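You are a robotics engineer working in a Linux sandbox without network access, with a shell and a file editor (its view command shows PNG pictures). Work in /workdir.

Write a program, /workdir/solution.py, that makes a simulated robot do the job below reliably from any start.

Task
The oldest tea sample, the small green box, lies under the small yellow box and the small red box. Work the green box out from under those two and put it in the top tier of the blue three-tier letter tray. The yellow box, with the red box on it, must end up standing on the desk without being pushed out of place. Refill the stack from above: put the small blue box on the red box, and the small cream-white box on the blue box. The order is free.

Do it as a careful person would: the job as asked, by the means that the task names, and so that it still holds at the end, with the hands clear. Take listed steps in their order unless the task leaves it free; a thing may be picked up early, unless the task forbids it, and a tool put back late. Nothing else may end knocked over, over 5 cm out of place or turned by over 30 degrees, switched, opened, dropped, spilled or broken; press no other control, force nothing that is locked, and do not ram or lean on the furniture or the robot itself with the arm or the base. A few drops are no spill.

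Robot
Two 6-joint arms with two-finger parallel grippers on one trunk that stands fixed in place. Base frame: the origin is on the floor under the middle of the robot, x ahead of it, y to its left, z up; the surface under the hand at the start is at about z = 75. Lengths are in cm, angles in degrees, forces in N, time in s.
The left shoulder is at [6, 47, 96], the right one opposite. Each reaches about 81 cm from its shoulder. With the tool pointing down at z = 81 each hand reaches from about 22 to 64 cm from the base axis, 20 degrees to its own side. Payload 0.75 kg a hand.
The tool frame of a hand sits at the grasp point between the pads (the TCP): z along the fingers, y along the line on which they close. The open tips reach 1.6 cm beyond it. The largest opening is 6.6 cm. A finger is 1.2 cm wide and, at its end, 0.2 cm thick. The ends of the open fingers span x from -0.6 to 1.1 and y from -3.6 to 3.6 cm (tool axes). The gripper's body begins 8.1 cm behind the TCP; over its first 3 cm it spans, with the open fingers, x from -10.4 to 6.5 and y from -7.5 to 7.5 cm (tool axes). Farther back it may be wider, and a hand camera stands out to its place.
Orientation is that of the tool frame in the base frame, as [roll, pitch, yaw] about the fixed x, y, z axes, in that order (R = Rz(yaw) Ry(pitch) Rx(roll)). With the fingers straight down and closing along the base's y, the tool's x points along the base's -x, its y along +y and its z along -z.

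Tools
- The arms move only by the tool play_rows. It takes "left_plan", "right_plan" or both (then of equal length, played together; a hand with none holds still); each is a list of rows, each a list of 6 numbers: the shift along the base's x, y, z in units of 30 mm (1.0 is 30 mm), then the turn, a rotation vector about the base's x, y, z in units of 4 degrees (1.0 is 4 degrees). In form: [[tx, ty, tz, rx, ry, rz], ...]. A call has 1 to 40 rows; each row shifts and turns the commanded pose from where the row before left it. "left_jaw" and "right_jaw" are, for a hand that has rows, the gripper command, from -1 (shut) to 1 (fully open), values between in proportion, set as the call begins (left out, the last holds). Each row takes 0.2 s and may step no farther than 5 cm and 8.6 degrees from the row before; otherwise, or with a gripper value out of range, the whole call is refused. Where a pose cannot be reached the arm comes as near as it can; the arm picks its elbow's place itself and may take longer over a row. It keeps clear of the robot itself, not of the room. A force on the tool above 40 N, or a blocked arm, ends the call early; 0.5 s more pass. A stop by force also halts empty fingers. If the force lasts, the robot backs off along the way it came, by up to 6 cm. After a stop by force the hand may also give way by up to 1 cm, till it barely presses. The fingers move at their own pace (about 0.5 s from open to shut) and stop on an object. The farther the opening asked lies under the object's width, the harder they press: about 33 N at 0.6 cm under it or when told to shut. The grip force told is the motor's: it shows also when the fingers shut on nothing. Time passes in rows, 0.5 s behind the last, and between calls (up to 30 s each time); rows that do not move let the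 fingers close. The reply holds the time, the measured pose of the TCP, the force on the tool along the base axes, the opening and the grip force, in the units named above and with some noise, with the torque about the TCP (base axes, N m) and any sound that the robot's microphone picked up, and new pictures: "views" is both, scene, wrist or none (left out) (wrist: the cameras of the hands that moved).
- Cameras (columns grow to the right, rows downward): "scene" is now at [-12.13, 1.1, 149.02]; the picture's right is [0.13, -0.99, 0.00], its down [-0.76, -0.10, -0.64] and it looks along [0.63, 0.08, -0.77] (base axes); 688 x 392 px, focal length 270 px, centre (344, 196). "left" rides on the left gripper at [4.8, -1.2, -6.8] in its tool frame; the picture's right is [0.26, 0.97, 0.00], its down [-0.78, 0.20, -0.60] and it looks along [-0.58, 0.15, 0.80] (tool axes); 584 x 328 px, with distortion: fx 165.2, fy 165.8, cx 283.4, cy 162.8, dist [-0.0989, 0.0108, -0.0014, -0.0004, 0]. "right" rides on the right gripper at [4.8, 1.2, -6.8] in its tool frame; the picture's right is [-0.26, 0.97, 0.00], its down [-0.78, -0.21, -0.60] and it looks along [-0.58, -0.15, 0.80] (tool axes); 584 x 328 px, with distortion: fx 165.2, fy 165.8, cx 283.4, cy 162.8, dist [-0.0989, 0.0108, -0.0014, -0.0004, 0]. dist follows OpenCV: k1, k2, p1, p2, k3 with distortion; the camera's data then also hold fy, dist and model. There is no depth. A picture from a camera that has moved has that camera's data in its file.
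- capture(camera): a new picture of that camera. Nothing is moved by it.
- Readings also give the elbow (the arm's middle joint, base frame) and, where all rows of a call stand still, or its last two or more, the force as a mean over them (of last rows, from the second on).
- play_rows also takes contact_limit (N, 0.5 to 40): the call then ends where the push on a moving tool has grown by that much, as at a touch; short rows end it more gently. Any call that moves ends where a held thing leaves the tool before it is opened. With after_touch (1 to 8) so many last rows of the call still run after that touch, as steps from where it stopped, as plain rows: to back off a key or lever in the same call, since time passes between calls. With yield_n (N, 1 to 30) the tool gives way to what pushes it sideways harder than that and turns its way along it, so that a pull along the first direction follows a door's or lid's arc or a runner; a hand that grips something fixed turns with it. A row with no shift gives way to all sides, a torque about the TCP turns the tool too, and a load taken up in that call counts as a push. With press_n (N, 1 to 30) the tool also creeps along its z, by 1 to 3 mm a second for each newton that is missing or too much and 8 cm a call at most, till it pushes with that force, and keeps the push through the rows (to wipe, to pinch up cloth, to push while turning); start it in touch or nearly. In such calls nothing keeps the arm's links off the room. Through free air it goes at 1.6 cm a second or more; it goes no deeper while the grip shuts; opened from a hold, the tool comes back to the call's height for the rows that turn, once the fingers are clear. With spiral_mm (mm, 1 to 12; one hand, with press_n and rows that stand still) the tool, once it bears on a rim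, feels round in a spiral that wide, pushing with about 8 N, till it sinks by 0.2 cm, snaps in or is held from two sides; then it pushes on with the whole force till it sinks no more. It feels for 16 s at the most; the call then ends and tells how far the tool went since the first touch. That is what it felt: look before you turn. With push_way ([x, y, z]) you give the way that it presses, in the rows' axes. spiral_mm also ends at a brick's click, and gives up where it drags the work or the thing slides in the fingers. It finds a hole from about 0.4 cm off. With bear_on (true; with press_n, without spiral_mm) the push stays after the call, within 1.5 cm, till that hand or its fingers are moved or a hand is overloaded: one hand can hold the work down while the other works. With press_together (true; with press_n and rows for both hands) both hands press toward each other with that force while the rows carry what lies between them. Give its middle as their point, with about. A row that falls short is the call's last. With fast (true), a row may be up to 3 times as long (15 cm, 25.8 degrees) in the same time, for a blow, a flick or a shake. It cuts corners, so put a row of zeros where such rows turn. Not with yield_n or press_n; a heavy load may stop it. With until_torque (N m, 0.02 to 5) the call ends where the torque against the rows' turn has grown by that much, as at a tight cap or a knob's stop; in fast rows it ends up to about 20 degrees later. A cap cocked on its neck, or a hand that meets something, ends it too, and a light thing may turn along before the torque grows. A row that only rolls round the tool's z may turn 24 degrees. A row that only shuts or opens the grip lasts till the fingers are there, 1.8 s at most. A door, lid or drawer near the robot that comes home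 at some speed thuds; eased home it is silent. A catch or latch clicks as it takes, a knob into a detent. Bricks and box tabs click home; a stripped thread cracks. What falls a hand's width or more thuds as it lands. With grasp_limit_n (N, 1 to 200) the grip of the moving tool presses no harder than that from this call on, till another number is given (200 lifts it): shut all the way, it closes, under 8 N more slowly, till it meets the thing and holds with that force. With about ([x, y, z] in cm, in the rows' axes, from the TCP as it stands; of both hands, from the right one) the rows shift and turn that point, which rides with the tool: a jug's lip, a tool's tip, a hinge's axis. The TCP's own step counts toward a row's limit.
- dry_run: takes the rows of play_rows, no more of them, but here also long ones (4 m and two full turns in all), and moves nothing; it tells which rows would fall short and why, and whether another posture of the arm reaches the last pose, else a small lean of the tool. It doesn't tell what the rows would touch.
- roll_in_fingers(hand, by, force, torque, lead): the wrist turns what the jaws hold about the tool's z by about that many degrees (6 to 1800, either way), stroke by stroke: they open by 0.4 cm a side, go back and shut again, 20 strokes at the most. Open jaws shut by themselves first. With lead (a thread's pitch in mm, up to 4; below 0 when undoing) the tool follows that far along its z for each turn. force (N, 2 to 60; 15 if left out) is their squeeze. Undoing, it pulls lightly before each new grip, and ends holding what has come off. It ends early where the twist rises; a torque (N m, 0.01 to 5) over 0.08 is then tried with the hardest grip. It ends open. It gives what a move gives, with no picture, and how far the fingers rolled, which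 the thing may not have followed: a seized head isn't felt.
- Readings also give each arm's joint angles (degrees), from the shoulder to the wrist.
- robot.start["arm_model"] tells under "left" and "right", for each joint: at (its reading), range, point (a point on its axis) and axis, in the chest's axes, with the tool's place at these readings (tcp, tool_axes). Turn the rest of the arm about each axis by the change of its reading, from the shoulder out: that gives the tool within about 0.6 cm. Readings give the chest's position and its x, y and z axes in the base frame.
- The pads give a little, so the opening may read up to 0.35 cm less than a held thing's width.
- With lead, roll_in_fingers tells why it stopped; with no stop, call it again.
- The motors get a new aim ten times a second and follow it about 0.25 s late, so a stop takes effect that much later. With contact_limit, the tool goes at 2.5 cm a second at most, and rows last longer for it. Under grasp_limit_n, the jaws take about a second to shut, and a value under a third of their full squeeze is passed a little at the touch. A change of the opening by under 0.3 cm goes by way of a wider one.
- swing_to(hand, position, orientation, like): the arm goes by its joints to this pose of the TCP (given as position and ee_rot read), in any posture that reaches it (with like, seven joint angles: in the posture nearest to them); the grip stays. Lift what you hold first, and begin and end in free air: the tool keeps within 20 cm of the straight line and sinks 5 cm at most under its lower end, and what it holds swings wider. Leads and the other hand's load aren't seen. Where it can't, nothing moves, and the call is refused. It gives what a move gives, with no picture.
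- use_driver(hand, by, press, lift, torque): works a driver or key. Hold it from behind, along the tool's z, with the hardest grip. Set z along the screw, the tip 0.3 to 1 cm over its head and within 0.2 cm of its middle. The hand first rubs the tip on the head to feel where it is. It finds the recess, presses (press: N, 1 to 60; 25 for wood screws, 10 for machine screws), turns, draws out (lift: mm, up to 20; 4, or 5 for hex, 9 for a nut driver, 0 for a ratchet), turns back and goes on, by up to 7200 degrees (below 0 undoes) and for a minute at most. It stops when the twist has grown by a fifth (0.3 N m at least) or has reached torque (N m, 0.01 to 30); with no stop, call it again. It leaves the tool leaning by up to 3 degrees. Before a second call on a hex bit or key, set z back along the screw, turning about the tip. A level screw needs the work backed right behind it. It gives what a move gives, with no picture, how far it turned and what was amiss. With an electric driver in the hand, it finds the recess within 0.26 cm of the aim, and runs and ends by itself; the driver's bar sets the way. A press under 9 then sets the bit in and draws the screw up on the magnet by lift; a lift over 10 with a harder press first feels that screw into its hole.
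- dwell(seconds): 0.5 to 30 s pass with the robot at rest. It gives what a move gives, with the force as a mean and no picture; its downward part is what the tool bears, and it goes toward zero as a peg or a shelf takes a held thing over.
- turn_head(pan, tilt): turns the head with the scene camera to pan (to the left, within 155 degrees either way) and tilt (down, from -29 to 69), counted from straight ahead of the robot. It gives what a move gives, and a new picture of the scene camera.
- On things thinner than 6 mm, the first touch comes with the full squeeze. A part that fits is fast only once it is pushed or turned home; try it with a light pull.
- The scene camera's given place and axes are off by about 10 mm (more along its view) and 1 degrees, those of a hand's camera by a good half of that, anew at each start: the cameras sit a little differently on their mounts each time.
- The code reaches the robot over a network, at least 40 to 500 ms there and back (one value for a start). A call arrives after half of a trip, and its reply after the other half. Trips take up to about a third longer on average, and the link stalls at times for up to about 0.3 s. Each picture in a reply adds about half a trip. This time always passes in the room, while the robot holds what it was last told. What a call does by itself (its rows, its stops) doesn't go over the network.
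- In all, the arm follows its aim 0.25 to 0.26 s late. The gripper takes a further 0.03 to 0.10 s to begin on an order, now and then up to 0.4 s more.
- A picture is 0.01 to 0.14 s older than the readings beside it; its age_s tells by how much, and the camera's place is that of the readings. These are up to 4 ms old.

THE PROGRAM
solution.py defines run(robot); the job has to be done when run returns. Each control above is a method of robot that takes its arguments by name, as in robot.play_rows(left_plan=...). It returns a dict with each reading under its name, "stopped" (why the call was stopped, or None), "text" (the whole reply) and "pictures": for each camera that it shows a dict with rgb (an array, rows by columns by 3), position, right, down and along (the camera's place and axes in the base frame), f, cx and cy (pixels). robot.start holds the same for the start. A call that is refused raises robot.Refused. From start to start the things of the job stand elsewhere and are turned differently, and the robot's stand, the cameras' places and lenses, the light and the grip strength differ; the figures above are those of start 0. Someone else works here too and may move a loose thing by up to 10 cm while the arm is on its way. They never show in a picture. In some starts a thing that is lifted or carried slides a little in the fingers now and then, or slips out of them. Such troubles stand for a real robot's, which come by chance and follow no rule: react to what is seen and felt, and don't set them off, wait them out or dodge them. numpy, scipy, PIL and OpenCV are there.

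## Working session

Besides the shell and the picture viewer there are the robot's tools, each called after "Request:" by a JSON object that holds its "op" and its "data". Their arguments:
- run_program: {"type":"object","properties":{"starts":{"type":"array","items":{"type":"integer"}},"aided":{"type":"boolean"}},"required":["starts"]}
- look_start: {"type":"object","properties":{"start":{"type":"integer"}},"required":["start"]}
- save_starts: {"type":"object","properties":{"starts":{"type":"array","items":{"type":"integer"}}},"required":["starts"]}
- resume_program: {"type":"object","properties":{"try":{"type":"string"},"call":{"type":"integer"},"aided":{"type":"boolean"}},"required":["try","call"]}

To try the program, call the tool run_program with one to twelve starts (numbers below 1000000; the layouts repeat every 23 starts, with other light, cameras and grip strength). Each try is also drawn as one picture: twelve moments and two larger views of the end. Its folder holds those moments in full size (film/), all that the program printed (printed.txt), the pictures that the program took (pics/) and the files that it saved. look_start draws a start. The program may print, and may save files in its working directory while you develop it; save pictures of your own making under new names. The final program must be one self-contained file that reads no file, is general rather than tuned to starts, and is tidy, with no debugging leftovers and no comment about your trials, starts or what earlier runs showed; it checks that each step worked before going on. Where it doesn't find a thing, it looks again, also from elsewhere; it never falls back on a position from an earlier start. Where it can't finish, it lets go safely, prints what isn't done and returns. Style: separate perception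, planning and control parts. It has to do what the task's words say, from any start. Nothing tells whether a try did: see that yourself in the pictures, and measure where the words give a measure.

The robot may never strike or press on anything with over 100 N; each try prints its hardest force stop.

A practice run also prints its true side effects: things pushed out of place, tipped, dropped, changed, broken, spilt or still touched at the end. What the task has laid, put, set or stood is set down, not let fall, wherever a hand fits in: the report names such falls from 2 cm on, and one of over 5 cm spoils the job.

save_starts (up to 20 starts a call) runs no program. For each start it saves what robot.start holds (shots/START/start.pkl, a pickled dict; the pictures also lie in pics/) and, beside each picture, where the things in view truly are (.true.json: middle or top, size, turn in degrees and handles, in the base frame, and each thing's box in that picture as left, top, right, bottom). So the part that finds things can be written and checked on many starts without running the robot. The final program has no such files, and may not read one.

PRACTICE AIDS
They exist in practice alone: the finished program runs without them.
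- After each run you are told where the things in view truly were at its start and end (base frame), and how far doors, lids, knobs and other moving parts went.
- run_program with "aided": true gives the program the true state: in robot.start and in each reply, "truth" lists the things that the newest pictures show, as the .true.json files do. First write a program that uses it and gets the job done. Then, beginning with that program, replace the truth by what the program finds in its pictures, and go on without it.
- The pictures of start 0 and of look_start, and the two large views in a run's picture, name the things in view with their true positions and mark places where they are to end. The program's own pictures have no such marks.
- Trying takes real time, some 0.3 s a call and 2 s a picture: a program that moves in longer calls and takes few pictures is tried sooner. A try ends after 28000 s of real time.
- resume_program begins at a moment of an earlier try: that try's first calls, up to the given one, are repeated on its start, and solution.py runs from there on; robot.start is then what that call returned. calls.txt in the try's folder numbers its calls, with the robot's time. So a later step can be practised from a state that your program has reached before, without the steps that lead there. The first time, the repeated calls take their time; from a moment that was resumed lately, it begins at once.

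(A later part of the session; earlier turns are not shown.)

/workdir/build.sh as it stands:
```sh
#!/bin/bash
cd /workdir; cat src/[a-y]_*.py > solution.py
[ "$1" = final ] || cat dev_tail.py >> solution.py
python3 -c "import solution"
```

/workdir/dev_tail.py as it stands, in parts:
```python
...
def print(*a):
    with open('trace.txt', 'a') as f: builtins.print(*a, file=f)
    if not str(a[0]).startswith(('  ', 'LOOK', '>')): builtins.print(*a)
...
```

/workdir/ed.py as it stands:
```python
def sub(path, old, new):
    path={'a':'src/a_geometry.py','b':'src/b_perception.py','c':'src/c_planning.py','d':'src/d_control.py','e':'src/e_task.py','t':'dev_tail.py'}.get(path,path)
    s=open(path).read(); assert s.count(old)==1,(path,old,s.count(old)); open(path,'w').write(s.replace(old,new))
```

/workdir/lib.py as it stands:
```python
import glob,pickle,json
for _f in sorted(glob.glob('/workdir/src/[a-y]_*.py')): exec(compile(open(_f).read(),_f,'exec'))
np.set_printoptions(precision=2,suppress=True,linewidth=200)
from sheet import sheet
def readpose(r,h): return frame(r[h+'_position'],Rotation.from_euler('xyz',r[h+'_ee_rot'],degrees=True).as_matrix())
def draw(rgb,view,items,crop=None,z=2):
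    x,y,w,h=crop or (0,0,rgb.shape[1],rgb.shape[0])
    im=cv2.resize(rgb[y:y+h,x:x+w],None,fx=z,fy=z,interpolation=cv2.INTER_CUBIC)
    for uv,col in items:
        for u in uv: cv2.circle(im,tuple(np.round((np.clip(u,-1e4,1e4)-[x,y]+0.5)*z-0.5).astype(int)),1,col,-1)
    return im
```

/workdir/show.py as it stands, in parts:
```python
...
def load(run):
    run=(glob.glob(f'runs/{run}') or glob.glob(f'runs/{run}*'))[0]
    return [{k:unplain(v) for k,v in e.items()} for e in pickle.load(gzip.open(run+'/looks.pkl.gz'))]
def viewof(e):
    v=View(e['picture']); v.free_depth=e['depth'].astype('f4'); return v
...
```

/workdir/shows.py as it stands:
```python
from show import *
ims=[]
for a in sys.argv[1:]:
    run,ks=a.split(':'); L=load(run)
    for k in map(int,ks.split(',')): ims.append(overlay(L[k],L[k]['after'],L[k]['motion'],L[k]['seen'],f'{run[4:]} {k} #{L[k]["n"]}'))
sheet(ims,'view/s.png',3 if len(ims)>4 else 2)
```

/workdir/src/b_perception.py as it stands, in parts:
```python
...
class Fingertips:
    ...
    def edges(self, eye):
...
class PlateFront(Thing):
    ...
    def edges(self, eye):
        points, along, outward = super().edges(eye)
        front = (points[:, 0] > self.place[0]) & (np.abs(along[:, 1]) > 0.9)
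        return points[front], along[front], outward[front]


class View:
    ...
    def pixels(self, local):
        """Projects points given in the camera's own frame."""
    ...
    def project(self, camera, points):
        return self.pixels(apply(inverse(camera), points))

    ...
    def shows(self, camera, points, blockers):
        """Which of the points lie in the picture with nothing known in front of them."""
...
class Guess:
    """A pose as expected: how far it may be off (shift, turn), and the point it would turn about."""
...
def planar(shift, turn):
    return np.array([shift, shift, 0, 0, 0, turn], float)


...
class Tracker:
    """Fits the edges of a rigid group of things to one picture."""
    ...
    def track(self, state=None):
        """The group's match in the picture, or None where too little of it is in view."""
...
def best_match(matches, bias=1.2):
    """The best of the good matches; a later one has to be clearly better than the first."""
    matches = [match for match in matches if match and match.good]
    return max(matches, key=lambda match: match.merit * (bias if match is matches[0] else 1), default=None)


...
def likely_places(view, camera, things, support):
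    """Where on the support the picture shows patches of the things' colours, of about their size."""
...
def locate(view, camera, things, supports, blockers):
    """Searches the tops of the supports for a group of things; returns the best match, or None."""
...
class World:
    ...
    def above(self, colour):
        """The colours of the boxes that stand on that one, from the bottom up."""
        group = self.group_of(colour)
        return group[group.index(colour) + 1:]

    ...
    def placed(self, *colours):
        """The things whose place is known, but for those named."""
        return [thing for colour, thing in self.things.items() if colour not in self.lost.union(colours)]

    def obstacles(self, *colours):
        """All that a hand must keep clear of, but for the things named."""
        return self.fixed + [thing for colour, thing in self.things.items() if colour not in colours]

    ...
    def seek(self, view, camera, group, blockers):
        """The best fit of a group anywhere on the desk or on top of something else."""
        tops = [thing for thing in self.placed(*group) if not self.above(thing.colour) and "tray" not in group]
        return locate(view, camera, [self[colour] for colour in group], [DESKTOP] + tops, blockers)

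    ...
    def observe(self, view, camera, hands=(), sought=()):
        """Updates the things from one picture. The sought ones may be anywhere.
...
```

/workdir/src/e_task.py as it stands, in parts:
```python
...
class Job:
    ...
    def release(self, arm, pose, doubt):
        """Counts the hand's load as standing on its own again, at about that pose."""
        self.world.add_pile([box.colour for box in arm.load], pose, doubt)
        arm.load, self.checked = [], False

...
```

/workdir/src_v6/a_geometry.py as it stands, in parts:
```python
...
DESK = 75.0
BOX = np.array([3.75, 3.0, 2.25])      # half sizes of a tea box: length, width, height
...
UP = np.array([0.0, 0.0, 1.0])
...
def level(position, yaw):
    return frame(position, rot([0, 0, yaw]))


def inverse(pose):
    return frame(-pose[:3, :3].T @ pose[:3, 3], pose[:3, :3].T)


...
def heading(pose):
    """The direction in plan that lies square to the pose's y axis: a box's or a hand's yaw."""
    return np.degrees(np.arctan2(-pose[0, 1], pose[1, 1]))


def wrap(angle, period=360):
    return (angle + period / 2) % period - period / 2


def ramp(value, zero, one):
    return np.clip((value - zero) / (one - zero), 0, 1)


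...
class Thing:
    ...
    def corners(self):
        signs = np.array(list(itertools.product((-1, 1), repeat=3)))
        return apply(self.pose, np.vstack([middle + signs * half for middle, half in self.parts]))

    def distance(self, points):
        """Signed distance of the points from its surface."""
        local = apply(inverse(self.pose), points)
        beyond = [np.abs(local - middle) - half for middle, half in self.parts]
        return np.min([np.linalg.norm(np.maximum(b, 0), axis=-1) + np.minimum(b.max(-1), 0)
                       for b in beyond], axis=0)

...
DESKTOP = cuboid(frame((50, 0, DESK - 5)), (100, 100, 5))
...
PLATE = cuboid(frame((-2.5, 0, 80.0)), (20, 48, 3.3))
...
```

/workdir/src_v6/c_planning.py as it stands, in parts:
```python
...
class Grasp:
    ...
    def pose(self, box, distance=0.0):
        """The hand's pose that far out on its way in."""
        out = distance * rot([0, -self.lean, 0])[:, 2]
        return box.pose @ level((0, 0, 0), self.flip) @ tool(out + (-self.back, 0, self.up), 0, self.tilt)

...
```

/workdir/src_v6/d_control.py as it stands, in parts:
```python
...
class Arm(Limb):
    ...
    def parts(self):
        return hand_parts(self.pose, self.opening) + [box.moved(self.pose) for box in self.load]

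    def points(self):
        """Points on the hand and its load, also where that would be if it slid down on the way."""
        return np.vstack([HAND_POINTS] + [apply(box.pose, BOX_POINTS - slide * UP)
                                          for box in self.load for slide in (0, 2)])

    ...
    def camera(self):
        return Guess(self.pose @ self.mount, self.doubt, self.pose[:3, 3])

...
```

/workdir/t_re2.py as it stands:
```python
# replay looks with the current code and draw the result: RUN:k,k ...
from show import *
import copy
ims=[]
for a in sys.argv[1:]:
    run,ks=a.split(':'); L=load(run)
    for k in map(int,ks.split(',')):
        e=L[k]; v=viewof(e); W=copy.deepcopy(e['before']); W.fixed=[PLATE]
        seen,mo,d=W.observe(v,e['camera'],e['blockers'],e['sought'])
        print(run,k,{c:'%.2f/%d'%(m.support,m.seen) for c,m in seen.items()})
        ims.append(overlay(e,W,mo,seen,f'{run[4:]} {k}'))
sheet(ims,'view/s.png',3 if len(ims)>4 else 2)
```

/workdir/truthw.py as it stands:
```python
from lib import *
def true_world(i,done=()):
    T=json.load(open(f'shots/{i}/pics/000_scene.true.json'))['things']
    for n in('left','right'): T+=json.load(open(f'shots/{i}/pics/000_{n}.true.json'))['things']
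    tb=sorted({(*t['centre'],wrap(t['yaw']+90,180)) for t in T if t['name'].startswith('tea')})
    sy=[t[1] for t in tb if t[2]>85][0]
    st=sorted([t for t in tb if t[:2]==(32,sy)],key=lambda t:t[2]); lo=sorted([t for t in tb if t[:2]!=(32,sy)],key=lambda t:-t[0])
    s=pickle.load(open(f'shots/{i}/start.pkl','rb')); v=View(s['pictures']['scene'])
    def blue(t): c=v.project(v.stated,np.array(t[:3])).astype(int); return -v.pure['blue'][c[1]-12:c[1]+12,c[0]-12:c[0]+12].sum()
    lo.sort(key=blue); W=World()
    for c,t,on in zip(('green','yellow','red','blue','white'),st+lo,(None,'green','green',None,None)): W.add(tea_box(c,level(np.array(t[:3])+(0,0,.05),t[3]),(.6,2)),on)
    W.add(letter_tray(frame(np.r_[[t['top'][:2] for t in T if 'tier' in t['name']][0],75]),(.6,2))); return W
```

```bash
cd /workdir && ./build.sh && grep -n -B12 -A22 -m1 'TROUBLE take the white' runs/021_start67/trace.txt | cut -c1-230; cat t_plan.py t_shove.py
```

```text
149-  #120 t245 r n5 to (29.29 -5.17 93.50 az-0.9 t29.7) miss [ 0.02 -0.1  -0.01] [-0.6 -0.   0.1] F[ 5. 16. -1.] w6.59  
150-LOOK 26 #121 [ 0.02 -0.15  0.01 -0.01 -0.28  0.12] tray[s1.00 n94 65.8 -2.1 1] white[s1.00 n25 29.3 -10.3 5] blue[s0.98 n26 32.8 1.0 -1] cpu 0.8
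151-  #122 t249 r n5 to (29.39 0.83 93.50 az-0.9 t29.7) miss [ 0.12  0.04 -0.12] [ 0.5 -0.3 -0.1] F[ -3. -17.  -2.] w6.59  
152-LOOK 27 #123 [-0.05  0.1  -0.01  0.03  0.15 -0.04] tray[s0.99 n88 65.8 -2.2 0] white[s1.00 n34 29.2 -10.3 6] yellow[s0.94 n32 32.8 0.8 0] blue[s1.00 n49 32.8 0.9 -1] cpu 0.6
153-   singly ('blue', array([32.78,  0.93]), -1)
154-> transfer white 
155-  #124 t254 r n8 to (26.99 -10.54 87.45 az5.5 t30.0) miss [-0.35 -0.25  0.54] [-0.3  0.1  0.2] F[-0.  3.  5.] w6.59  
156-> take right white Grasp(flip=0, tilt=30, back=np.float64(-0.3), up=0.7, lean=15.0)
157-  #125 t256 r n1 to (26.99 -10.54 87.45 az5.5 t30.0) miss [ 0.    0.05 -0.01] [0.1 0.  0.1] F[-4. -9.  4.] w6.59  
158-LOOK 28 #126 [ 0.13 -0.16  0.02  0.14 -0.88 -0.53] tray[s0.98 n93 65.8 -2.2 0] yellow[s0.98 n56 32.8 0.9 0] white[s0.96 n43 29.2 -10.3 5] cpu 0.5
159-  #127 t259 r n2 to (27.78 -10.46 84.36 az5.3 t30.0) miss [0.06 0.1  0.11] [0.1 0.1 0. ] F[-1.  1.  5.] w6.59  
160-LOOK 29 #128 [ 0.06  0.03 -0.1   0.11 -0.44 -0.18] tray[s0.99 n96 65.7 -2.1 1] yellow[s0.92 n35 32.7 0.8 0] cpu 0.9
161:> TROUBLE take the white box is not seen where it was
162-the white box is not seen where it was
163-> search 
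164-  #129 t265 r n13 to (30.00 -33.00 107.00 az-0.0 t0.0) miss [0.36 0.62 0.37] [ 0.8 -0.2 -0.9] F[ 1.  1. -8.] w6.59  
165-LOOK 30 #130 [-0.24  0.21  0.51  0.15 -0.29 -0.57] tray[s0.96 n191 65.3 -2.2 0] yellow[s0.98 n83 32.1 0.8 -0] green[s1.00 n35 63.0 -7.3 19] white[s1.00 n24 63.0 -7.3 18] cpu 5.6
166-  #131 t275 r n11 to (34.00 -9.00 101.00 az-0.0 t-5.0) miss [ 0.11 -0.14 -0.72] [-0.7  0.3  0.3] F[-10. -14.  -6.] w6.59  
167-LOOK 31 #132 [-1.36  0.14  0.38  1.87  1.48  1.31] tray[s0.86 n70 65.3 -2.7 0] yellow[s0.87 n29 32.0 0.5 0] cpu 1.2
168-  #133 t281 r n13 to (36.00 -16.00 99.00 az50.0 t15.0) miss [-0.23 -0.14  0.15] [-0.1  1.1  0.2] F[11. 11.  3.] w6.59  
169-LOOK 32 #134 [ 0.02 -0.15 -0.4   2.53  1.11 -0.57] tray[s0.93 n142 65.2 -2.7 -0] yellow[s0.95 n58 32.0 0.6 1] cpu 1.3
170-  #135 t288 r n15 to (25.00 3.00 99.00 az-0.0 t45.0) miss [ 0.19  0.13 -0.4 ] [-1.5 -1.2  0.2] F[ -1. -19.  -3.] w6.59  
171-LOOK 33 #136 [ 0.36 -0.29  0.08 -3.18  0.99 -1.98] tray[s0.99 n93 65.0 -2.3 0] yellow[s0.94 n30 31.9 0.5 -1] cpu 0.4
172-  #137 t293 r n12 to (50.00 -7.00 108.00 az25.0 t45.0) miss [ 0.   -0.07 -0.28] [ 0.3  1.5 -0.2] F[-12. -12.  -4.] w6.59  
173-LOOK 34 #138 [-0.04  0.23 -0.12  1.27  0.94  1.08] tray[s0.98 n97 65.1 -2.6 1] green[s0.86 n10 63.0 -7.6 21] white[s0.87 n19 62.9 -7.2 15] cpu 0.7
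174-> transfer white 
175-> shove white 
176-> TROUBLE shove there is no way to get at the white box
177-there is no way to get at the white box
178-> search 
179-  #139 t300 r n15 to (30.00 -33.00 107.00 az-0.0 t0.0) miss [0.08 0.21 1.31] [ 0.3 -1.5 -0.2] F[9. 7. 4.] w6.59  
180-LOOK 35 #140 [-0.31  0.02  0.63  0.08 -0.17 -0.62] tray[s0.97 n192 65.1 -2.5 0] yellow[s0.98 n83 31.9 0.5 -0] green[s1.00 n39 62.7 -7.6 19] white[s0.97 n30 62.7 -7.6 19] cpu 5.4
181-  #141 t310 r n11 to (34.00 -9.00 101.00 az-0.0 t-5.0) miss [-0.04 -0.21 -0.76] [-1.   0.3 -0.2] F[-11. -15.  -6.] w6.59  
182-LOOK 36 #142 [-0.14  0.07  0.54 -0.47  0.36  0.7 ] tray[s0.91 n73 65.2 -2.7 0] yellow[s0.95 n52 32.0 0.4 0] green[s1.00 n12 63.0 -7.8 20] white[s1.00 n12 63.1 -7.8 20] cpu 1.0
183-> transfer white 
from lib import *
from truthw import true_world
import time
limbs=[Limb(s) for s in HANDS]
for i in range(23):
    W=true_world(i); g=W.remove('green')
    for c in ('yellow','red'): W.things[c]=W[c].moved(frame((0,0,-4.5)))
    out=[]
    for c,b in (('blue','red'),('white','blue')):
        t=time.time(); cost,l,gr=plan_grasp(limbs,W,c,on_box(b))
        P=W[c].pose; out.append('%s(%.0f %.0f y%.0f)'%(c[0],*P[:2,3],wrap(heading(P),180))+(' %.1f %s az%.0f t%d b%.1f u%.1f %.1fs'%(cost,l.side[0],heading(gr.pose(W[c])),gr.tilt,gr.back,gr.up,time.time()-t) if l else ' NONE'))
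        W.things[c]=W[c].at(shifted(W[b].pose,(0,0,4.5)))
    print(i,'%.0f'%g.place[1],' | '.join(out))
from lib import *
from truthw import true_world
import time
limbs=[Limb(s) for s in HANDS]
for i,c in ((5,'blue'),(9,'white'),(10,'white'),(20,'white'),(6,'white'),(7,'white')):
    W=true_world(i); g=W.remove('green'); b='red'
    for k in ('yellow','red'): W.things[k]=W[k].moved(frame((0,0,-4.5)))
    if c=='white': W.things['blue']=W['blue'].at(shifted(W['red'].pose,(0,0,4.5))); b='blue'
    t=time.time(); r=plan_shove(limbs,W,c,on_box(b))
    print(i,c,W[c].place,r and (r[0].side,r[1][:3,3],heading(r[1]),r[1][:3,2],r[2]),time.time()-t)
```

```bash
cd /workdir && grep -n -B6 -A40 -m1 'TROUBLE shove' runs/021_start77/trace.txt | cut -c1-230
```

```text
144-LOOK 24 #115 [ 0.12 -0.04 -0.04 -0.1   0.03  0.75] tray[s0.96 n93 64.7 3.1 0] blue[s0.99 n29 31.4 6.2 -0] cpu 0.8
145-  #116 t269 r n5 to (25.44 0.46 93.51 az-0.8 t20.5) miss [ 0.22 -0.14  0.23] [-0.  -0.4 -0.5] F[ 7. 22.  0.] w6.60  
146-LOOK 25 #117 [-0.12 -0.01  0.04  0.18  0.09 -0.05] tray[s0.99 n95 64.6 3.1 1] yellow[s1.00 n29 31.6 6.2 -0] blue[s0.90 n18 31.5 6.2 -1] cpu 1.1
147-   singly ('blue', array([31.46,  6.2 ]), -1)
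148-> transfer white 
149-> shove white 
150:> TROUBLE shove there is no way to get at the white box
151-there is no way to get at the white box
152-> search 
153-  #118 t283 r n15 to (30.00 -33.00 107.00 az-0.0 t0.0) miss [0.03 0.48 0.75] [ 1.3 -0.2 -0.8] F[ 0.  1. -9.] w6.60  
154-LOOK 26 #119 [-0.86 -0.24  1.43 -1.   -0.81  0.07] tray[s0.93 n150 65.1 3.2 0] yellow[s0.98 n51 31.8 6.4 0] green[s1.00 n30 61.9 -3.0 29] white[s0.94 n27 23.7 -8.2 52] cpu 6.2
155-  #120 t294 r n11 to (34.00 -9.00 101.00 az-0.0 t-5.0) miss [ 0.12 -0.25 -0.65] [-0.8  0.5  0.2] F[-13. -16.  -7.] w6.60  
156-LOOK 27 #121 [ 0.86  0.29 -0.26 -0.85 -0.04 -0.28] tray[s0.91 n52 65.0 3.7 1] yellow[s0.94 n81 32.0 7.0 0] white[s0.55 n22 52.8 -15.4 153] cpu 4.2
157-> transfer white 
158-> shove white 
159-  #122 t305 r n11 to (53.01 -15.41 109.89 az-0.0 t30.0) miss [-0.14  0.25 -0.41] [-0.1  1.1  0.3] F[-19. -15. -10.] w6.60  
160-  #123 jaw r 2.5 -> w2.52 moved [ 0.16  0.01  0.06 -0.11 -0.29 -0.05] F[-10.  -9.  -5.] 0.1
161-  #124 t311 r n1 to (53.01 -15.41 109.89 az0.0 t30.0) miss [-0.01  0.13  0.2 ] [0.3 0.1 0.4] F[22. 19. 12.] w2.52  
162-LOOK 28 #125 [-0.02  0.48  0.23 -1.64 -1.69 -0.02] tray[s0.89 n96 65.0 2.9 3] green[s0.92 n40 61.9 -2.3 29] cpu 0.6
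163-> TROUBLE shove the white box is not seen where it was
164-the white box is not seen where it was
165-> withdraw right
166-  #126 jaw r 6.6 -> w6.56 moved [ 0.05 -0.11  0.   -0.02 -0.3  -0.3 ] F[18. 15.  8.] 0.1
167-  #127 t318 r n4 to (52.72 -14.93 113.82 az0.0 t31.8) miss [ 0.15 -0.12 -0.06] [ 0.1 -0.1 -0.2] F[-20. -18. -16.] w6.56  
168-  #128 t320 r n4 to (52.57 -15.05 117.26 az-0.1 t31.9) miss [-0.56 -0.36 -0.57] [ 0.3 -0.  -0.1] F[ 7.  4. -2.] w6.56  
169-  #129 t322 r n4 to (51.71 -15.41 120.19 az-0.2 t32.0) miss [-1.19 -0.94 -1.43] [ 0.1 -0.   0.2] F[ 1. -1. -9.] w6.56  
170-> search 
171-  #130 t326 r n12 to (30.00 -33.00 107.00 az-0.0 t0.0) miss [-0.12 -0.06  0.78] [ 0.2 -0.8 -0.2] F[10.  7.  5.] w6.56  
172-LOOK 29 #131 [-0.83  0.15  1.35 -1.   -0.87  0.07] tray[s0.93 n150 65.3 3.6 0] yellow[s0.98 n51 32.1 6.8 1] green[s1.00 n29 62.0 -2.6 29] white[s0.93 n27 23.8 -7.8 52] cpu 6.2
173-  #132 t338 r n11 to (34.00 -9.00 101.00 az-0.0 t-5.0) miss [ 0.14 -0.22 -0.78] [-1.1  0.4  0.2] F[-12. -15.  -7.] w6.56  
174-LOOK 30 #133 [-0.12 -0.31 -0.28  1.18  1.27 -0.82] tray[s0.94 n51 65.2 3.8 0] yellow[s0.97 n92 31.9 7.1 0] white[s1.00 n20 23.8 -7.6 51] cpu 1.0
175-> transfer white 
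176-  #134 t344 r n11 to (30.00 -33.00 107.00 az-0.0 t0.0) miss [-0.15  0.22  0.57] [ 1.1 -0.1  0.1] F[11.  7.  5.] w6.56  
177-  #135 t352 l n26 to (25.55 -5.43 87.53 az-129.2 t20.0) miss [-0.1   0.49 -0.83] [ 1.1  1.4 -0.1] F[ 2. -3.  6.] w6.60  
178-> take left white Grasp(flip=180, tilt=20, back=np.float64(1.073616114660535), up=0.7, lean=10.0)
179-  #136 t353 l n1 to (25.55 -5.43 87.53 az-129.2 t20.0) miss [-0.   -0.17  0.04] [ 0.1  0.2 -0.2] F[ 1. -0. -8.] w6.60  
180-LOOK 31 #137 [-0.45  0.31  0.16 -1.5  -1.45  0.51] white[s0.98 n48 24.0 -7.7 50] cpu 0.3
181-  #138 t357 l n2 to (25.45 -6.04 84.38 az-129.7 t20.0) miss [-0.23  0.2  -0.17] [ 0.2 -0.1  0.2] F[-10.  19.   2.] w6.60  
182-LOOK 32 #139 [-0.03 -0.   -0.05  0.05 -0.18 -0.11] white[s0.96 n48 24.1 -7.7 50] cpu 0.3
183-  #140 t360 l n2 to (25.21 -6.34 82.11 az-129.7 t20.0) miss [0.08 0.02 0.11] [0.1 0.1 0.1] F[-9. 18.  3.] w6.60  
184-  #141 t362 l n1 to (25.21 -6.34 82.11 az-129.7 t20.0) miss [ 0.15 -0.1   0.02] [-0.3 -0.1  0.2] F[ 2. -4.  5.] w6.60  
185-  #142 t364 l n1 to (25.21 -6.34 82.11 az-129.7 t20.0) miss [ 0.02 -0.11  0.06] [-0.4  0.  -0.2] F[  7. -14.  -6.] w6.60  
186-LOOK 33 #143 [-0.    0.01 -0.    0.06 -0.04  0.05] white[s1.00 n47 24.1 -7.7 50] cpu 0.2
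187-  #144 t367 l n3 to (25.07 -6.60 80.79 az-129.8 t20.2) miss [0.03 0.07 0.16] [-0.1 -0.4  0.1] F[ 2. -4.  5.] w6.60  
188-  #145 t369 l n3 to (24.91 -6.76 79.37 az-129.8 t20.1) miss [ 0.02 -0.07  0.18] [ 0.  -0.   0.1] F[-7. 16.  4.] w6.60  
189-  #146 t371 l n3 to (24.75 -6.92 77.95 az-129.7 t20.0) miss [ 0.05 -0.04  0.23] [-0.1 -0.1 -0. ] F[-5. 12.  5.] w6.60  
190-  #147 jaw l 0.0 -> w5.81 moved [-0.09 -0.02 -0.08 -0.07  0.07 -0.4 ] F[-5. 13.  5.] 14.6
```

```bash
cd /workdir && python3 shows.py 021_start67:29,30,31,34 021_start77:26,27
```

```text
(no output)
```

View /workdir/view/s.png

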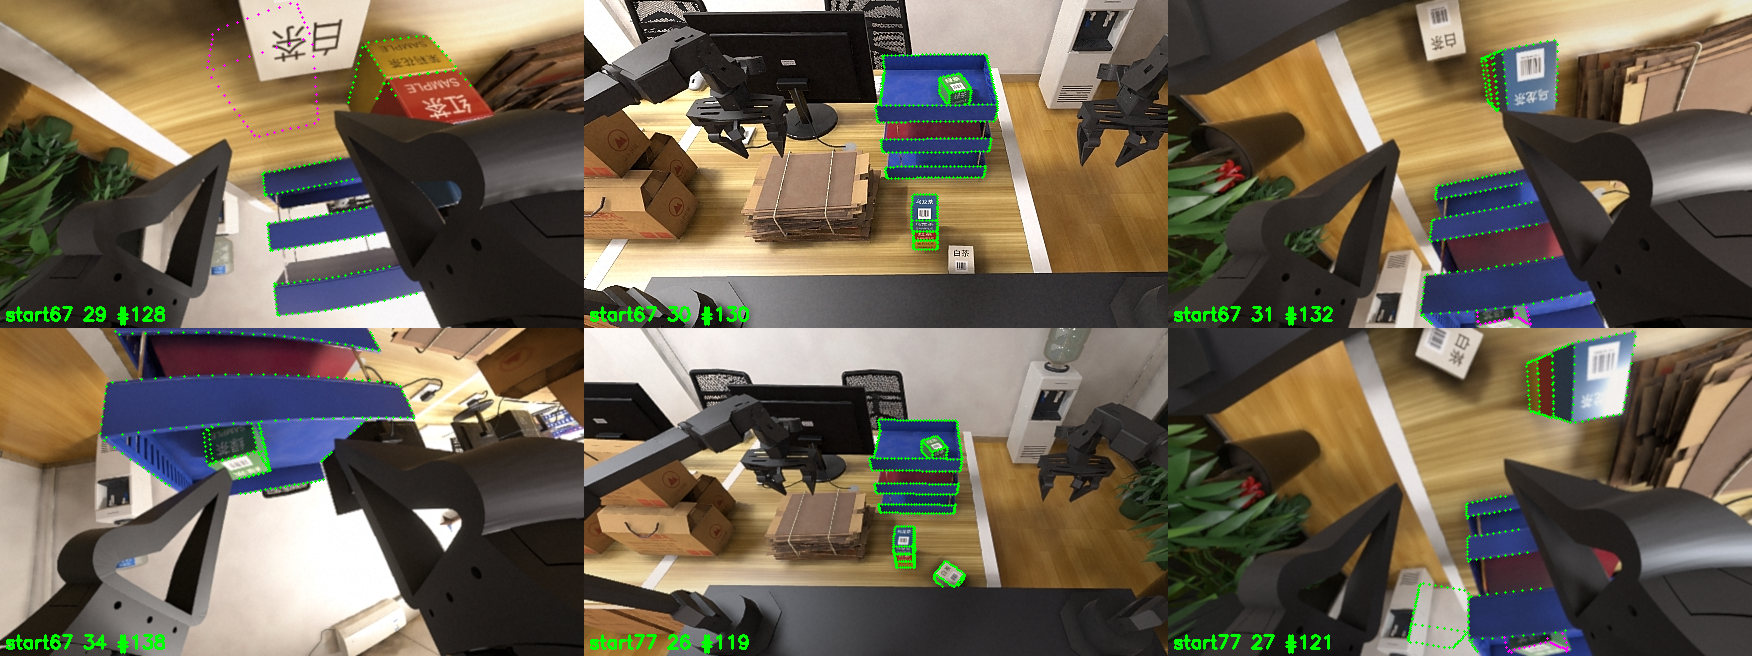

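```bash
cd /workdir && cat t_all.py; grep -h '^LOOK 0 ' runs/01[0-9]_*/trace.txt runs/02*/trace.txt | grep -o '[a-z]*\[s[0-9.]* n[0-9]*' | awk -F'[[ ]' '{print $1, $2}' | sort | awk '{c[$1]++; if (c[$1]<=4) printf "%s %s; ", $1,$2}'; echo; ls runs | wc -l; du -sh runs
```

```text
# replay all looks of runs singly; compare with what was seen then
from show import *
import copy,time
from multiprocessing import Pool
def one(run):
    out=[]
    for k,e in enumerate(load(run)):
        v=viewof(e); W=copy.deepcopy(e['before']); W.fixed=[PLATE]; t=time.process_time()
        seen,mo,d=W.observe(v,e['camera'],e['blockers'],e['sought']); notes=[]
        for g in W.groups:
            c=g[0]; was=c in e['seen']; now=[x for x in g if x in seen]
            m=seen[now[0]] if now else None
            if m and m.missing: notes.append(f'MISSING {m.missing}')
            if was and not m: notes.append('-'+c)
            elif m and not was: notes.append('+%s %.2f/%d d%.1f'%(c,m.support,m.seen,np.linalg.norm(W[c].place-e['before'][c].place)))
            elif m:
                dd=difference(e['after'][c].pose,W[c].pose)
                if np.linalg.norm(dd[:3])>0.4 or abs(wrap(dd[5],W[c].period))>3: notes.append('~%s %.2f/%d d%.1f %.0f'%(c,m.support,m.seen,np.linalg.norm(dd[:3]),dd[5]))
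                elif m.support<0.7: notes.append('weak %s %.2f/%d'%(c,m.support,m.seen))
        if notes: out.append(f'{k}: '+', '.join(notes)+' (%.1fs)'%(time.process_time()-t))
    return run+'  '+' | '.join(out)
if __name__=='__main__':
    runs=[os.path.basename(r) for a in sys.argv[1:] for r in sorted(glob.glob('runs/'+a))] if (os:=__import__('os')) else 0
    with Pool(2) as p:
        for r in p.imap(one,runs): print(r)
blue s0.73; blue s0.77; blue s0.81; blue s0.81; green s0.70; green s0.71; green s0.71; green s0.72; tray s0.90; tray s0.91; tray s0.91; tray s0.91; white s0.63; white s0.63; white s0.74; white s0.75; 
82
2.5G	runs
```

```bash
cd /workdir && cat > /tmp/e3.py <<'EOF'
import sys; sys.path.insert(0,'/workdir')
from ed import sub
sub('b','''            "white": ramp(sat, 0.8 * wood, 0.55 * wood) * ramp(value, 0.25, 0.42),
''','')
sub('b','''    maps["grey"] =''','''    tinted = np.max([maps["green"], maps["blue"], maps["tray"]], axis=0)
    maps["white"] = ramp(sat, 0.8 * wood, 0.55 * wood) * ramp(value, 0.25, 0.42) * (1 - tinted)
    maps["grey"] =''')
sub('b','''def locate(view, camera, things, supports, blockers):
    """Searches the tops of the supports for a group of things; returns the best match, or None."""
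    first = things[0]
    foot = level((*first.place[:2], first.levels[0]), heading(first.pose))
    places = [place for support in supports for place in likely_places(view, camera.pose, things, support)]
    matches = []
    for place, yaw in itertools.product(places, range(0, first.period, 45)):
        guess = Guess(level(place, yaw) @ inverse(foot), planar(1 + first.parts[0][1][:2].min() / 4, 15), place)
        moved = [thing.moved(guess.pose) for thing in things]
        matches.append(Tracker(view, camera, moved, guess, blockers).track())
    return best_match(matches, bias=1)
''','''def locate(view, camera, things, support, blockers):
    """Searches the top of the support for a group of things, and yields a fit for each likely pose."""
    first = things[0]
    foot, sigma = level(first.foot, heading(first.pose)), planar(1 + first.parts[0][1][:2].min() / 4, 15)
    for place in likely_places(view, camera.pose, things, support):
        for yaw in range(0, first.period, 45):
            guess = Guess(level(place, yaw) @ inverse(foot), sigma, place)
            yield Tracker(view, camera, [thing.moved(guess.pose) for thing in things], guess, blockers).track()
''')
sub('b','''    height = support.levels[1]
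''','''    height = support.top
''')
sub('b','''    foot = np.r_[things[0].place[:2], things[0].levels[0]]
''','')
sub('b','''grid + points.mean(0) - foot)''','''grid + points.mean(0) - things[0].foot)''')
sub('a','''    @property
    def levels(self):
        """The heights of its foot and of the face on which something else could stand."""
        middle, half = self.parts[0]
        return self.place[2] + middle[2] + half[2] * np.array([-1, 1])
''','''    @property
    def foot(self):
        middle, half = self.parts[0]
        return self.place + (middle[2] - half[2]) * UP

    @property
    def top(self):
        """The height of the face on which something else could stand."""
        return self.foot[2] + 2 * self.parts[0][1][2]
''')
sub('b','''        foot = self[colour].place - (BOX[2] + 0.2) * UP
        return next((thing.colour for thing in self.placed(colour) if thing.distance(foot) < 0), None)
''','''        below = self[colour].foot - 0.2 * UP
        return next((thing.colour for thing in self.placed(colour) if thing.distance(below) < 0), None)

    def landing(self, place):
        """The highest level on which a box that falls from there may come to rest."""
        return max(thing.top for thing in [DESKTOP] + self.placed()
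                   if thing is DESKTOP or thing.top < place[2] and thing.distance(np.r_[place[:2], thing.top]) < 5)

    def could_stand(self, thing):
        """Whether that thing would be borne by something at its place, and not lie within another."""
        others = [DESKTOP] + self.obstacles(thing.colour)
        return (any(other.distance(thing.foot - 0.2 * UP) < 0 for other in others)
                and all(other.distance(thing.place) > 1 for other in self.placed(thing.colour)))
''')
sub('b','''        """The best fit of a group anywhere on the desk or on top of something else."""
        tops = [thing for thing in self.placed(*group) if not self.above(thing.colour) and "tray" not in group]
        return locate(view, camera, [self[colour] for colour in group], [DESKTOP] + tops, blockers)
''','''        """Fits of a group anywhere on the desk, or on top of something that it can have fallen on."""
        things = [self[colour] for colour in group]
        tops = [thing for thing in self.placed(*group) if not self.above(thing.colour)]
        for support in [DESKTOP] + tops:
            if support.top < things[0].foot[2] + 1:
                yield from locate(view, camera, things, support, blockers)
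''')
sub('b','''                match = best_match([match, self.seek(view, known, group, blockers)], bias=1 if lost else 1.5)
''','''                fits = [fit for fit in (match, *self.seek(view, known, group, blockers))
                        if fit and self.could_stand(self[group[0]].moved(fit.motion))]
                match = best_match(fits, bias=1.5 if match in fits and not lost else 1)
''')
sub('b','''@dataclass
class Match:''','''@dataclass(eq=False)
class Match:''')
sub('e','''        self.release(arm, level((*pose[:2, 3], DESK + BOX[2]), heading(pose)), (1.5, 10.0))
''','''        self.release(arm, level((*pose[:2, 3], self.world.landing(pose[:3, 3]) + BOX[2]), heading(pose)), (1.5, 10.0))
''')
EOF
python3 /tmp/e3.py && grep -n "levels" src/*.py *.py | grep -v "^solution"; ./build.sh && time python3 t_re2.py 021_start67:30,31,35 021_start77:26,27,29
```

```text
021_start67 30 {'tray': '0.96/191', 'yellow': '0.98/83', 'red': '0.98/83', 'blue': '0.98/83', 'green': '1.00/35', 'white': '1.00/18'}
021_start67 31 {'tray': '0.86/70', 'yellow': '0.87/29', 'red': '0.87/29', 'blue': '0.87/29'}
021_start67 35 {'tray': '0.97/192', 'yellow': '0.98/83', 'red': '0.98/83', 'blue': '0.98/83', 'green': '1.00/39', 'white': '1.00/17'}
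021_start77 26 {'tray': '0.93/150', 'yellow': '0.98/51', 'red': '0.98/51', 'blue': '0.98/51', 'green': '1.00/30', 'white': '0.94/27'}
021_start77 27 {'tray': '0.91/52', 'yellow': '0.94/81', 'red': '0.94/81', 'blue': '0.94/81', 'white': '0.86/18'}
021_start77 29 {'tray': '0.93/150', 'yellow': '0.98/51', 'red': '0.98/51', 'blue': '0.98/51', 'green': '1.00/29', 'white': '0.93/27'}
real	0m19.599s
user	0m19.624s
sys	0m0.176s
```

View /workdir/view/s.png

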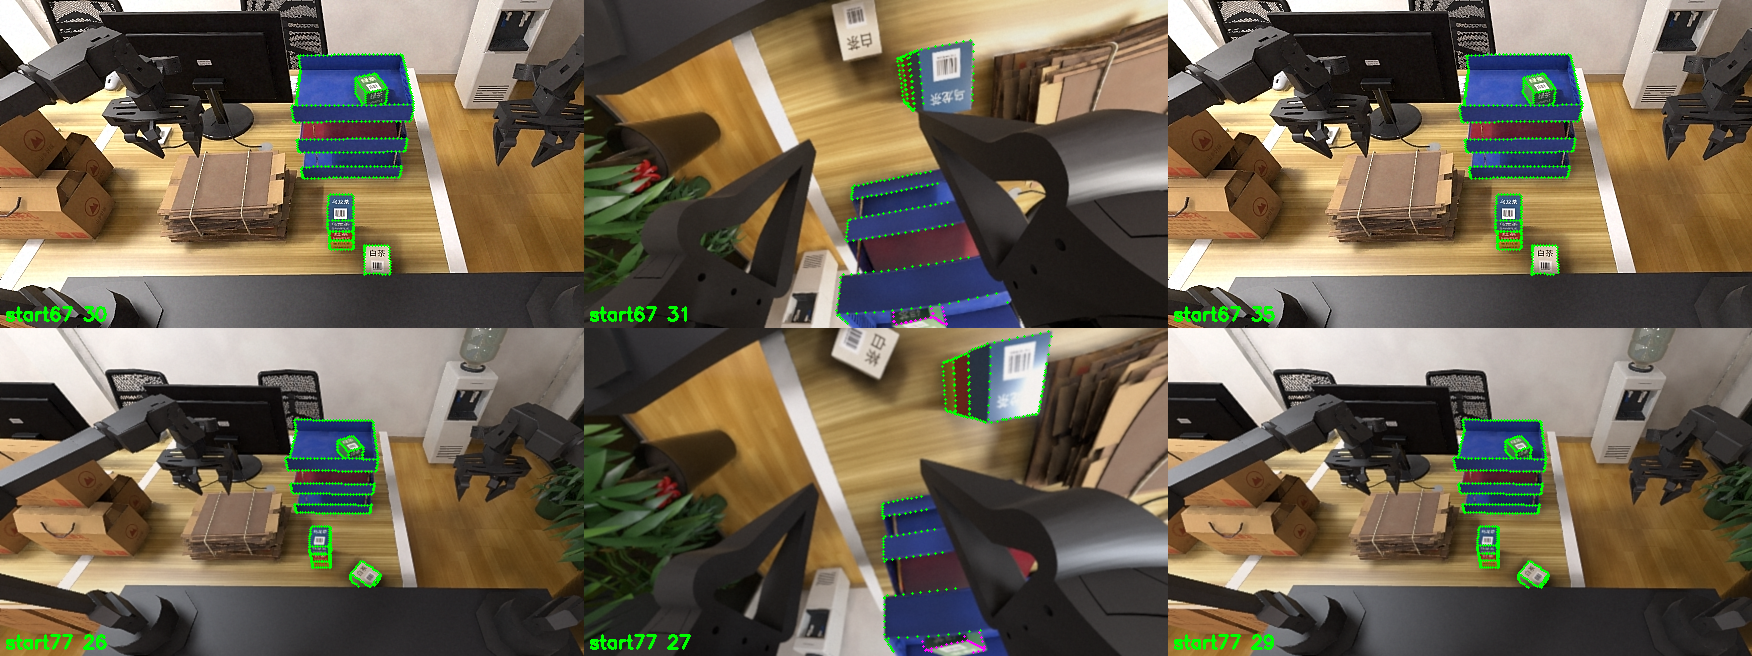

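```bash
cd /workdir && cat > t_tmp.py <<'EOF'
from show import *
import copy
L=load('021_start77'); e=L[27]; v=viewof(e); W=copy.deepcopy(e['before']); W.fixed=[PLATE]
print(W['white'].place, W.lost, e['sought'])
seen,mo,d=W.observe(v,e['camera'],e['blockers'],e['sought'])
print(W['white'].place,heading(W['white'].pose), seen['white'].pixels.mean(0), mo)
C=mo@e['camera'].pose
p=W['white'].edges(C[:3,3])[0]; print(v.project(C,p).mean(0), v.shows(C,p,[PLATE]+W.placed()).mean(), v.shows(C,p,[]).mean())
print(e['before']['white'].place, v.project(C,e['before']['white'].corners()))
EOF
python3 t_tmp.py
```

```text
[23.69 -8.18 77.25] set() ('white',)
[34.52 14.81 77.25] -0.27782706207491487 [444.47  72.19] [[ 1.    0.01 -0.01  1.35]
 [-0.01  1.    0.02 -1.41]
 [ 0.01 -0.02  1.   -0.51]
 [ 0.    0.    0.    1.  ]]
[429.8   58.27] 0.25333333333333335 1.0
[23.69 -8.18 77.25] [[252.23  31.99]
 [245.17  26.95]
 [265.35  -8.82]
 [260.09 -21.39]
 [293.74  51.61]
 [293.68  49.7 ]
 [309.78  13.12]
 [312.54   4.41]]
```

```bash
cd /workdir && python3 - <<'EOF'
from ed import sub
sub('b','''self[group[-1]].corners(), blockers).mean() > 0.7''','''self[group[-1]].corners(), blockers).all()''')
EOF
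cat truthw.py t_map.py; python3 - <<'EOF'
import sys; sys.path.insert(0,'/workdir')
from lib import *
from truthw import true_world
for i in range(23):
    W=true_world(i); print(i,'%.1f'%W['green'].place[1],*['%s (%.1f %.1f %4.0f)'%(c,*W[c].place[:2],wrap(heading(W[c].pose),180)) for c in ('blue','white')])
EOF
```

```text
from lib import *
def true_world(i,done=()):
    T=json.load(open(f'shots/{i}/pics/000_scene.true.json'))['things']
    for n in('left','right'): T+=json.load(open(f'shots/{i}/pics/000_{n}.true.json'))['things']
    tb=sorted({(*t['centre'],wrap(t['yaw']+90,180)) for t in T if t['name'].startswith('tea')})
    sy=[t[1] for t in tb if t[2]>85][0]
    st=sorted([t for t in tb if t[:2]==(32,sy)],key=lambda t:t[2]); lo=sorted([t for t in tb if t[:2]!=(32,sy)],key=lambda t:-t[0])
    s=pickle.load(open(f'shots/{i}/start.pkl','rb')); v=View(s['pictures']['scene'])
    def blue(t): c=v.project(v.stated,np.array(t[:3])).astype(int); return -v.pure['blue'][c[1]-12:c[1]+12,c[0]-12:c[0]+12].sum()
    lo.sort(key=blue); W=World()
    for c,t,on in zip(('green','yellow','red','blue','white'),st+lo,(None,'green','green',None,None)): W.add(tea_box(c,level(np.array(t[:3])+(0,0,.05),t[3]),(.6,2)),on)
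    W.add(letter_tray(frame(np.r_[[t['top'][:2] for t in T if 'tier' in t['name']][0],75]),(.6,2))); return W
from lib import *
ims=[]
for i,col,P in((1,'blue',(45,-9,77)),(11,'blue',(46,-18,77)),(3,'blue',(48,-5,77)),(20,'blue',(45,-5,77)),(19,'white',(24,-15,77))):
    s=pickle.load(open(f'shots/{i}/start.pkl','rb')); v=View(s['pictures']['scene'])
    T=json.load(open(f'shots/{i}/pics/000_scene.true.json'))['things']
    P=min([np.array(t['centre']) for t in T if t['name'].startswith('tea')],key=lambda c:np.linalg.norm(c-P))
    c=v.project(v.stated,P).astype(int); sl=np.s_[c[1]-30:c[1]+30,c[0]-30:c[0]+30]
    hsv=cv2.cvtColor(v.image/255,cv2.COLOR_RGB2HSV)[sl]
    up=lambda a: cv2.resize(a,None,fx=5,fy=5,interpolation=cv2.INTER_NEAREST)
    ims+=[up(s['pictures']['scene']['rgb'][sl]),up(np.dstack([v.colours[col][sl],v.colours['tray'][sl],v.colours['dark'][sl]])*255).astype('u1')]
    if col=='blue': print(i,hsv[20:46:2,30].round(2).tolist())
sheet(ims,'view/s.png',4)
0 5.8 blue (37.3 -4.8   36) white (38.6 -14.8   13)
1 5.8 blue (40.9 -6.6  -38) white (24.1 -8.7   21)
2 0.8 blue (29.0 -11.6   79) white (31.7 -22.3  -69)
3 5.8 blue (44.5 -4.5  -21) white (26.2 -18.3   15)
4 5.8 blue (46.4 -11.2  -45) white (31.6 -10.1  -86)
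5 0.8 blue (47.5 -4.5  -82) white (22.6 -16.2  -18)
6 5.8 blue (36.7 -9.2   14) white (25.9 -14.0   37)
7 5.8 blue (44.0 0.0  -90) white (23.3 -7.6   47)
8 5.8 blue (35.7 -14.1   46) white (23.9 -8.8   51)
9 0.8 blue (42.3 -17.9   38) white (22.6 -12.5   67)
10 5.8 blue (40.6 -8.9  -79) white (23.5 -5.8   66)
11 5.8 blue (50.0 -18.1  -18) white (38.0 -3.6   68)
12 0.8 blue (41.6 -9.3   43) white (24.3 -15.9   73)
13 5.8 blue (38.7 -10.8  -52) white (23.1 -17.8  -43)
14 5.8 blue (41.2 -13.4   -9) white (23.2 -13.4   31)
15 5.8 blue (42.2 -5.7   81) white (25.8 -13.1  -54)
16 5.8 blue (39.9 -10.5   59) white (29.5 -14.9  -15)
17 5.8 blue (46.8 -14.2  -46) white (29.8 -4.8  -41)
18 5.8 blue (43.9 -5.2    0) white (23.9 -13.6   69)
19 5.8 blue (43.4 -4.1  -55) white (22.0 -18.4   13)
20 5.8 blue (46.8 3.0   34) white (22.4 -3.1  -83)
21 0.8 blue (38.6 -18.5  -61) white (28.6 -10.5    5)
22 5.8 blue (40.2 -15.7  -62) white (28.6 -11.1   39)
```

```bash
cd /workdir && python3 - <<'EOF'
import glob,re
for f in sorted(glob.glob('runs/*/trace.txt')):
    L=open(f).read().splitlines()
    last={}
    for l in L:
        if l.startswith('LOOK'):
            for c,s,x,y,a in re.findall(r'(\w+)\[s([\d.]+) n\d+ (-?[\d.]+) (-?[\d.]+) (-?\d+)\]',l):
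                x,y,a=float(x),float(y),float(a)
                if c in last and not last[c][3]:
                    d=((x-last[c][0])**2+(y-last[c][1])**2)**.5
                    if d>2.2: print(f[5:-10],l.split()[1],c,last[c][:3],'->',(x,y,a),'%.1f'%d,s)
                last[c]=(x,y,a,False)
        m=re.match(r'  #\d+ jaw \w 0.0',l)
        if l.startswith('> take'): cur=l.split()[3]
        if l.startswith('> shove'): last.pop(l.split()[2],None)
        if m: last.pop(cur,None)
EOF
```

```text
Traceback (most recent call last):
  File "<stdin>", line 16, in <module>
NameError: name 'cur' is not defined. Did you mean: 'chr'?
```

```bash
cd /workdir && cat > t_nudge.py <<'EOF'
import glob,re,sys
for f in sorted(glob.glob('runs/%s/trace.txt'%(sys.argv[1] if len(sys.argv)>1 else '*'))):
    L=open(f).read().splitlines()
    last={}; cur=None
    for l in L:
        if l.startswith('LOOK'):
            for c,s,x,y,a in re.findall(r'(\w+)\[s([\d.]+) n\d+ (-?[\d.]+) (-?[\d.]+) (-?\d+)\]',l):
                x,y,a=float(x),float(y),float(a)
                if c in last:
                    d=((x-last[c][0])**2+(y-last[c][1])**2)**.5
                    if d>2.2: print(f[5:-10],l.split()[1],c,last[c],'->',(x,y,a),'%.1f'%d,s)
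                last[c]=(x,y,a)
        m=re.match(r'  #\d+ jaw \w 0.0',l)
        if l.startswith('> take'): cur=l.split()[3]
        if l.startswith('> shove'): last.pop(l.split()[2],None)
        if m: last.pop(cur,None)
EOF
python3 t_nudge.py | grep -v "^020_start\(64\|73\)\|^021_start\(67\|77\)"
```

```text
011_start20 9 white (22.3, -3.0, 97.0) -> (24.9, -6.4, 99.0) 4.3 0.85
012_start20 5 white (22.1, -3.4, 96.0) -> (27.2, -8.3, 96.0) 7.1 0.90
012_start4 25 white (31.3, -9.9, 94.0) -> (39.8, -14.6, 97.0) 9.7 0.98
013_start28 15 blue (47.7, -5.0, 99.0) -> (45.7, -3.8, 99.0) 2.3 1.00
013_start32 21 white (22.8, -12.5, 68.0) -> (22.9, -18.6, 73.0) 6.1 1.00
013_start34 19 white (37.9, -3.4, 68.0) -> (39.3, -12.1, 73.0) 8.8 0.96
014_start29 17 blue (36.7, -9.7, 13.0) -> (41.6, -10.1, 14.0) 4.9 1.00
014_start36 17 blue (39.0, -11.1, 128.0) -> (31.3, -7.1, 127.0) 8.7 1.00
015_start24 37 tray (65.0, 2.8, 2.0) -> (66.2, 5.6, 6.0) 3.0 0.99
015_start24 37 green (62.0, -3.5, 30.0) -> (32.0, -15.4, 25.0) 32.3 1.00
015_start24 38 tray (66.2, 5.6, 6.0) -> (65.4, 3.5, 0.0) 2.2 0.96
015_start24 42 green (32.0, -15.4, 25.0) -> (62.0, -3.1, 30.0) 32.4 1.00
015_start29 18 blue (36.8, -9.9, 16.0) -> (37.1, -16.1, 18.0) 6.2 0.97
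016_start39 20 white (29.5, -15.3, 165.0) -> (29.1, -17.6, 179.0) 2.3 0.68
016_start39 21 white (29.1, -17.6, 179.0) -> (29.8, -15.1, 170.0) 2.6 0.68
016_start41 19 blue (44.0, -5.1, -0.0) -> (45.4, 4.5, 4.0) 9.7 0.98
016_start42 18 blue (43.6, -4.7, 125.0) -> (46.2, 2.2, 122.0) 7.4 0.98
016_start42 19 green (61.3, -5.6, 16.0) -> (56.3, -6.6, 25.0) 5.1 0.58
016_start42 20 green (56.3, -6.6, 25.0) -> (60.1, -5.7, 18.0) 3.9 0.89
016_start43 4 white (22.5, -3.9, 96.0) -> (23.5, -13.8, 97.0) 10.0 0.98
016_start44 1 tray (65.0, -2.5, -0.0) -> (67.1, -3.5, -0.0) 2.3 0.74
016_start44 2 tray (67.1, -3.5, -0.0) -> (64.3, -2.2, -0.0) 3.1 0.97
016_start44 30 blue (38.4, -18.6, 118.0) -> (46.4, -14.0, 119.0) 9.2 1.00
016_start44 47 green (66.0, -5.5, 39.0) -> (62.6, -5.9, 36.0) 3.4 0.76
017_start43 5 white (22.3, -4.0, 96.0) -> (25.4, -6.7, 96.0) 4.1 1.00
017_start44 30 green (64.2, -7.6, 32.0) -> (61.9, -7.9, 31.0) 2.3 0.62
017_start51 31 green (34.0, -13.0, -19.0) -> (36.9, -13.8, -19.0) 3.0 0.93
018_start47 24 white (24.3, -8.0, 21.0) -> (25.8, -14.6, 26.0) 6.8 0.98
018_start48 19 blue (28.9, -11.3, 79.0) -> (37.7, -9.0, 79.0) 9.1 1.00
018_start50 25 white (31.3, -10.4, 94.0) -> (26.1, -12.6, 93.0) 5.6 0.92
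018_start55 31 white (22.1, -12.4, 68.0) -> (26.1, -12.3, 67.0) 4.0 0.90
019_start52 26 white (26.0, -13.6, 37.0) -> (33.4, -10.5, 37.0) 8.0 1.00
019_start56 20 blue (40.4, -8.8, 100.0) -> (32.3, -13.4, 101.0) 9.3 0.98
019_start56 30 white (23.2, -5.9, 65.0) -> (25.7, -5.7, 65.0) 2.5 1.00
019_start61 27 white (25.6, -12.9, 126.0) -> (33.0, -14.8, 127.0) 7.6 1.00
019_start63 29 white (29.7, -4.5, 138.0) -> (24.1, -0.0, 144.0) 7.2 0.93
019_start63 34 white (24.2, -0.3, 143.0) -> (25.7, -2.8, 142.0) 2.9 0.99
019_start66 5 white (22.5, -2.7, 95.0) -> (26.2, -6.3, 96.0) 5.2 0.95
020_start67 19 blue (38.8, -18.5, 119.0) -> (46.1, -19.0, 122.0) 7.3 0.98
020_start68 26 white (28.7, -11.8, 39.0) -> (35.0, -15.2, 37.0) 7.2 1.00
020_start69 18 blue (37.5, -4.6, 36.0) -> (30.3, -3.1, 34.0) 7.4 0.95
020_start70 11 tray (63.0, 1.4, 1.0) -> (65.2, 2.2, -0.0) 2.3 0.91
021_start64 31 white (28.8, 5.4, 3.0) -> (25.8, -9.2, 92.0) 14.9 1.00
021_start65 20 blue (43.5, -4.1, 124.0) -> (41.1, -9.0, 128.0) 5.5 0.98
021_start69 2 white (46.1, -1.2, 90.0) -> (38.1, -14.9, 13.0) 15.9 1.00
021_start74 22 blue (47.4, -4.9, 98.0) -> (45.1, 4.8, 100.0) 10.0 0.96
021_start74 34 blue (37.8, 7.6, 141.0) -> (41.8, 6.3, 140.0) 4.2 1.00
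021_start74 37 blue (41.8, 6.3, 141.0) -> (44.0, 4.6, 140.0) 2.8 1.00
021_start78 20 blue (42.1, -18.0, 39.0) -> (41.5, -10.7, 37.0) 7.3 1.00
021_start78 30 white (22.8, -12.5, 68.0) -> (26.6, -12.3, 67.0) 3.8 1.00
```

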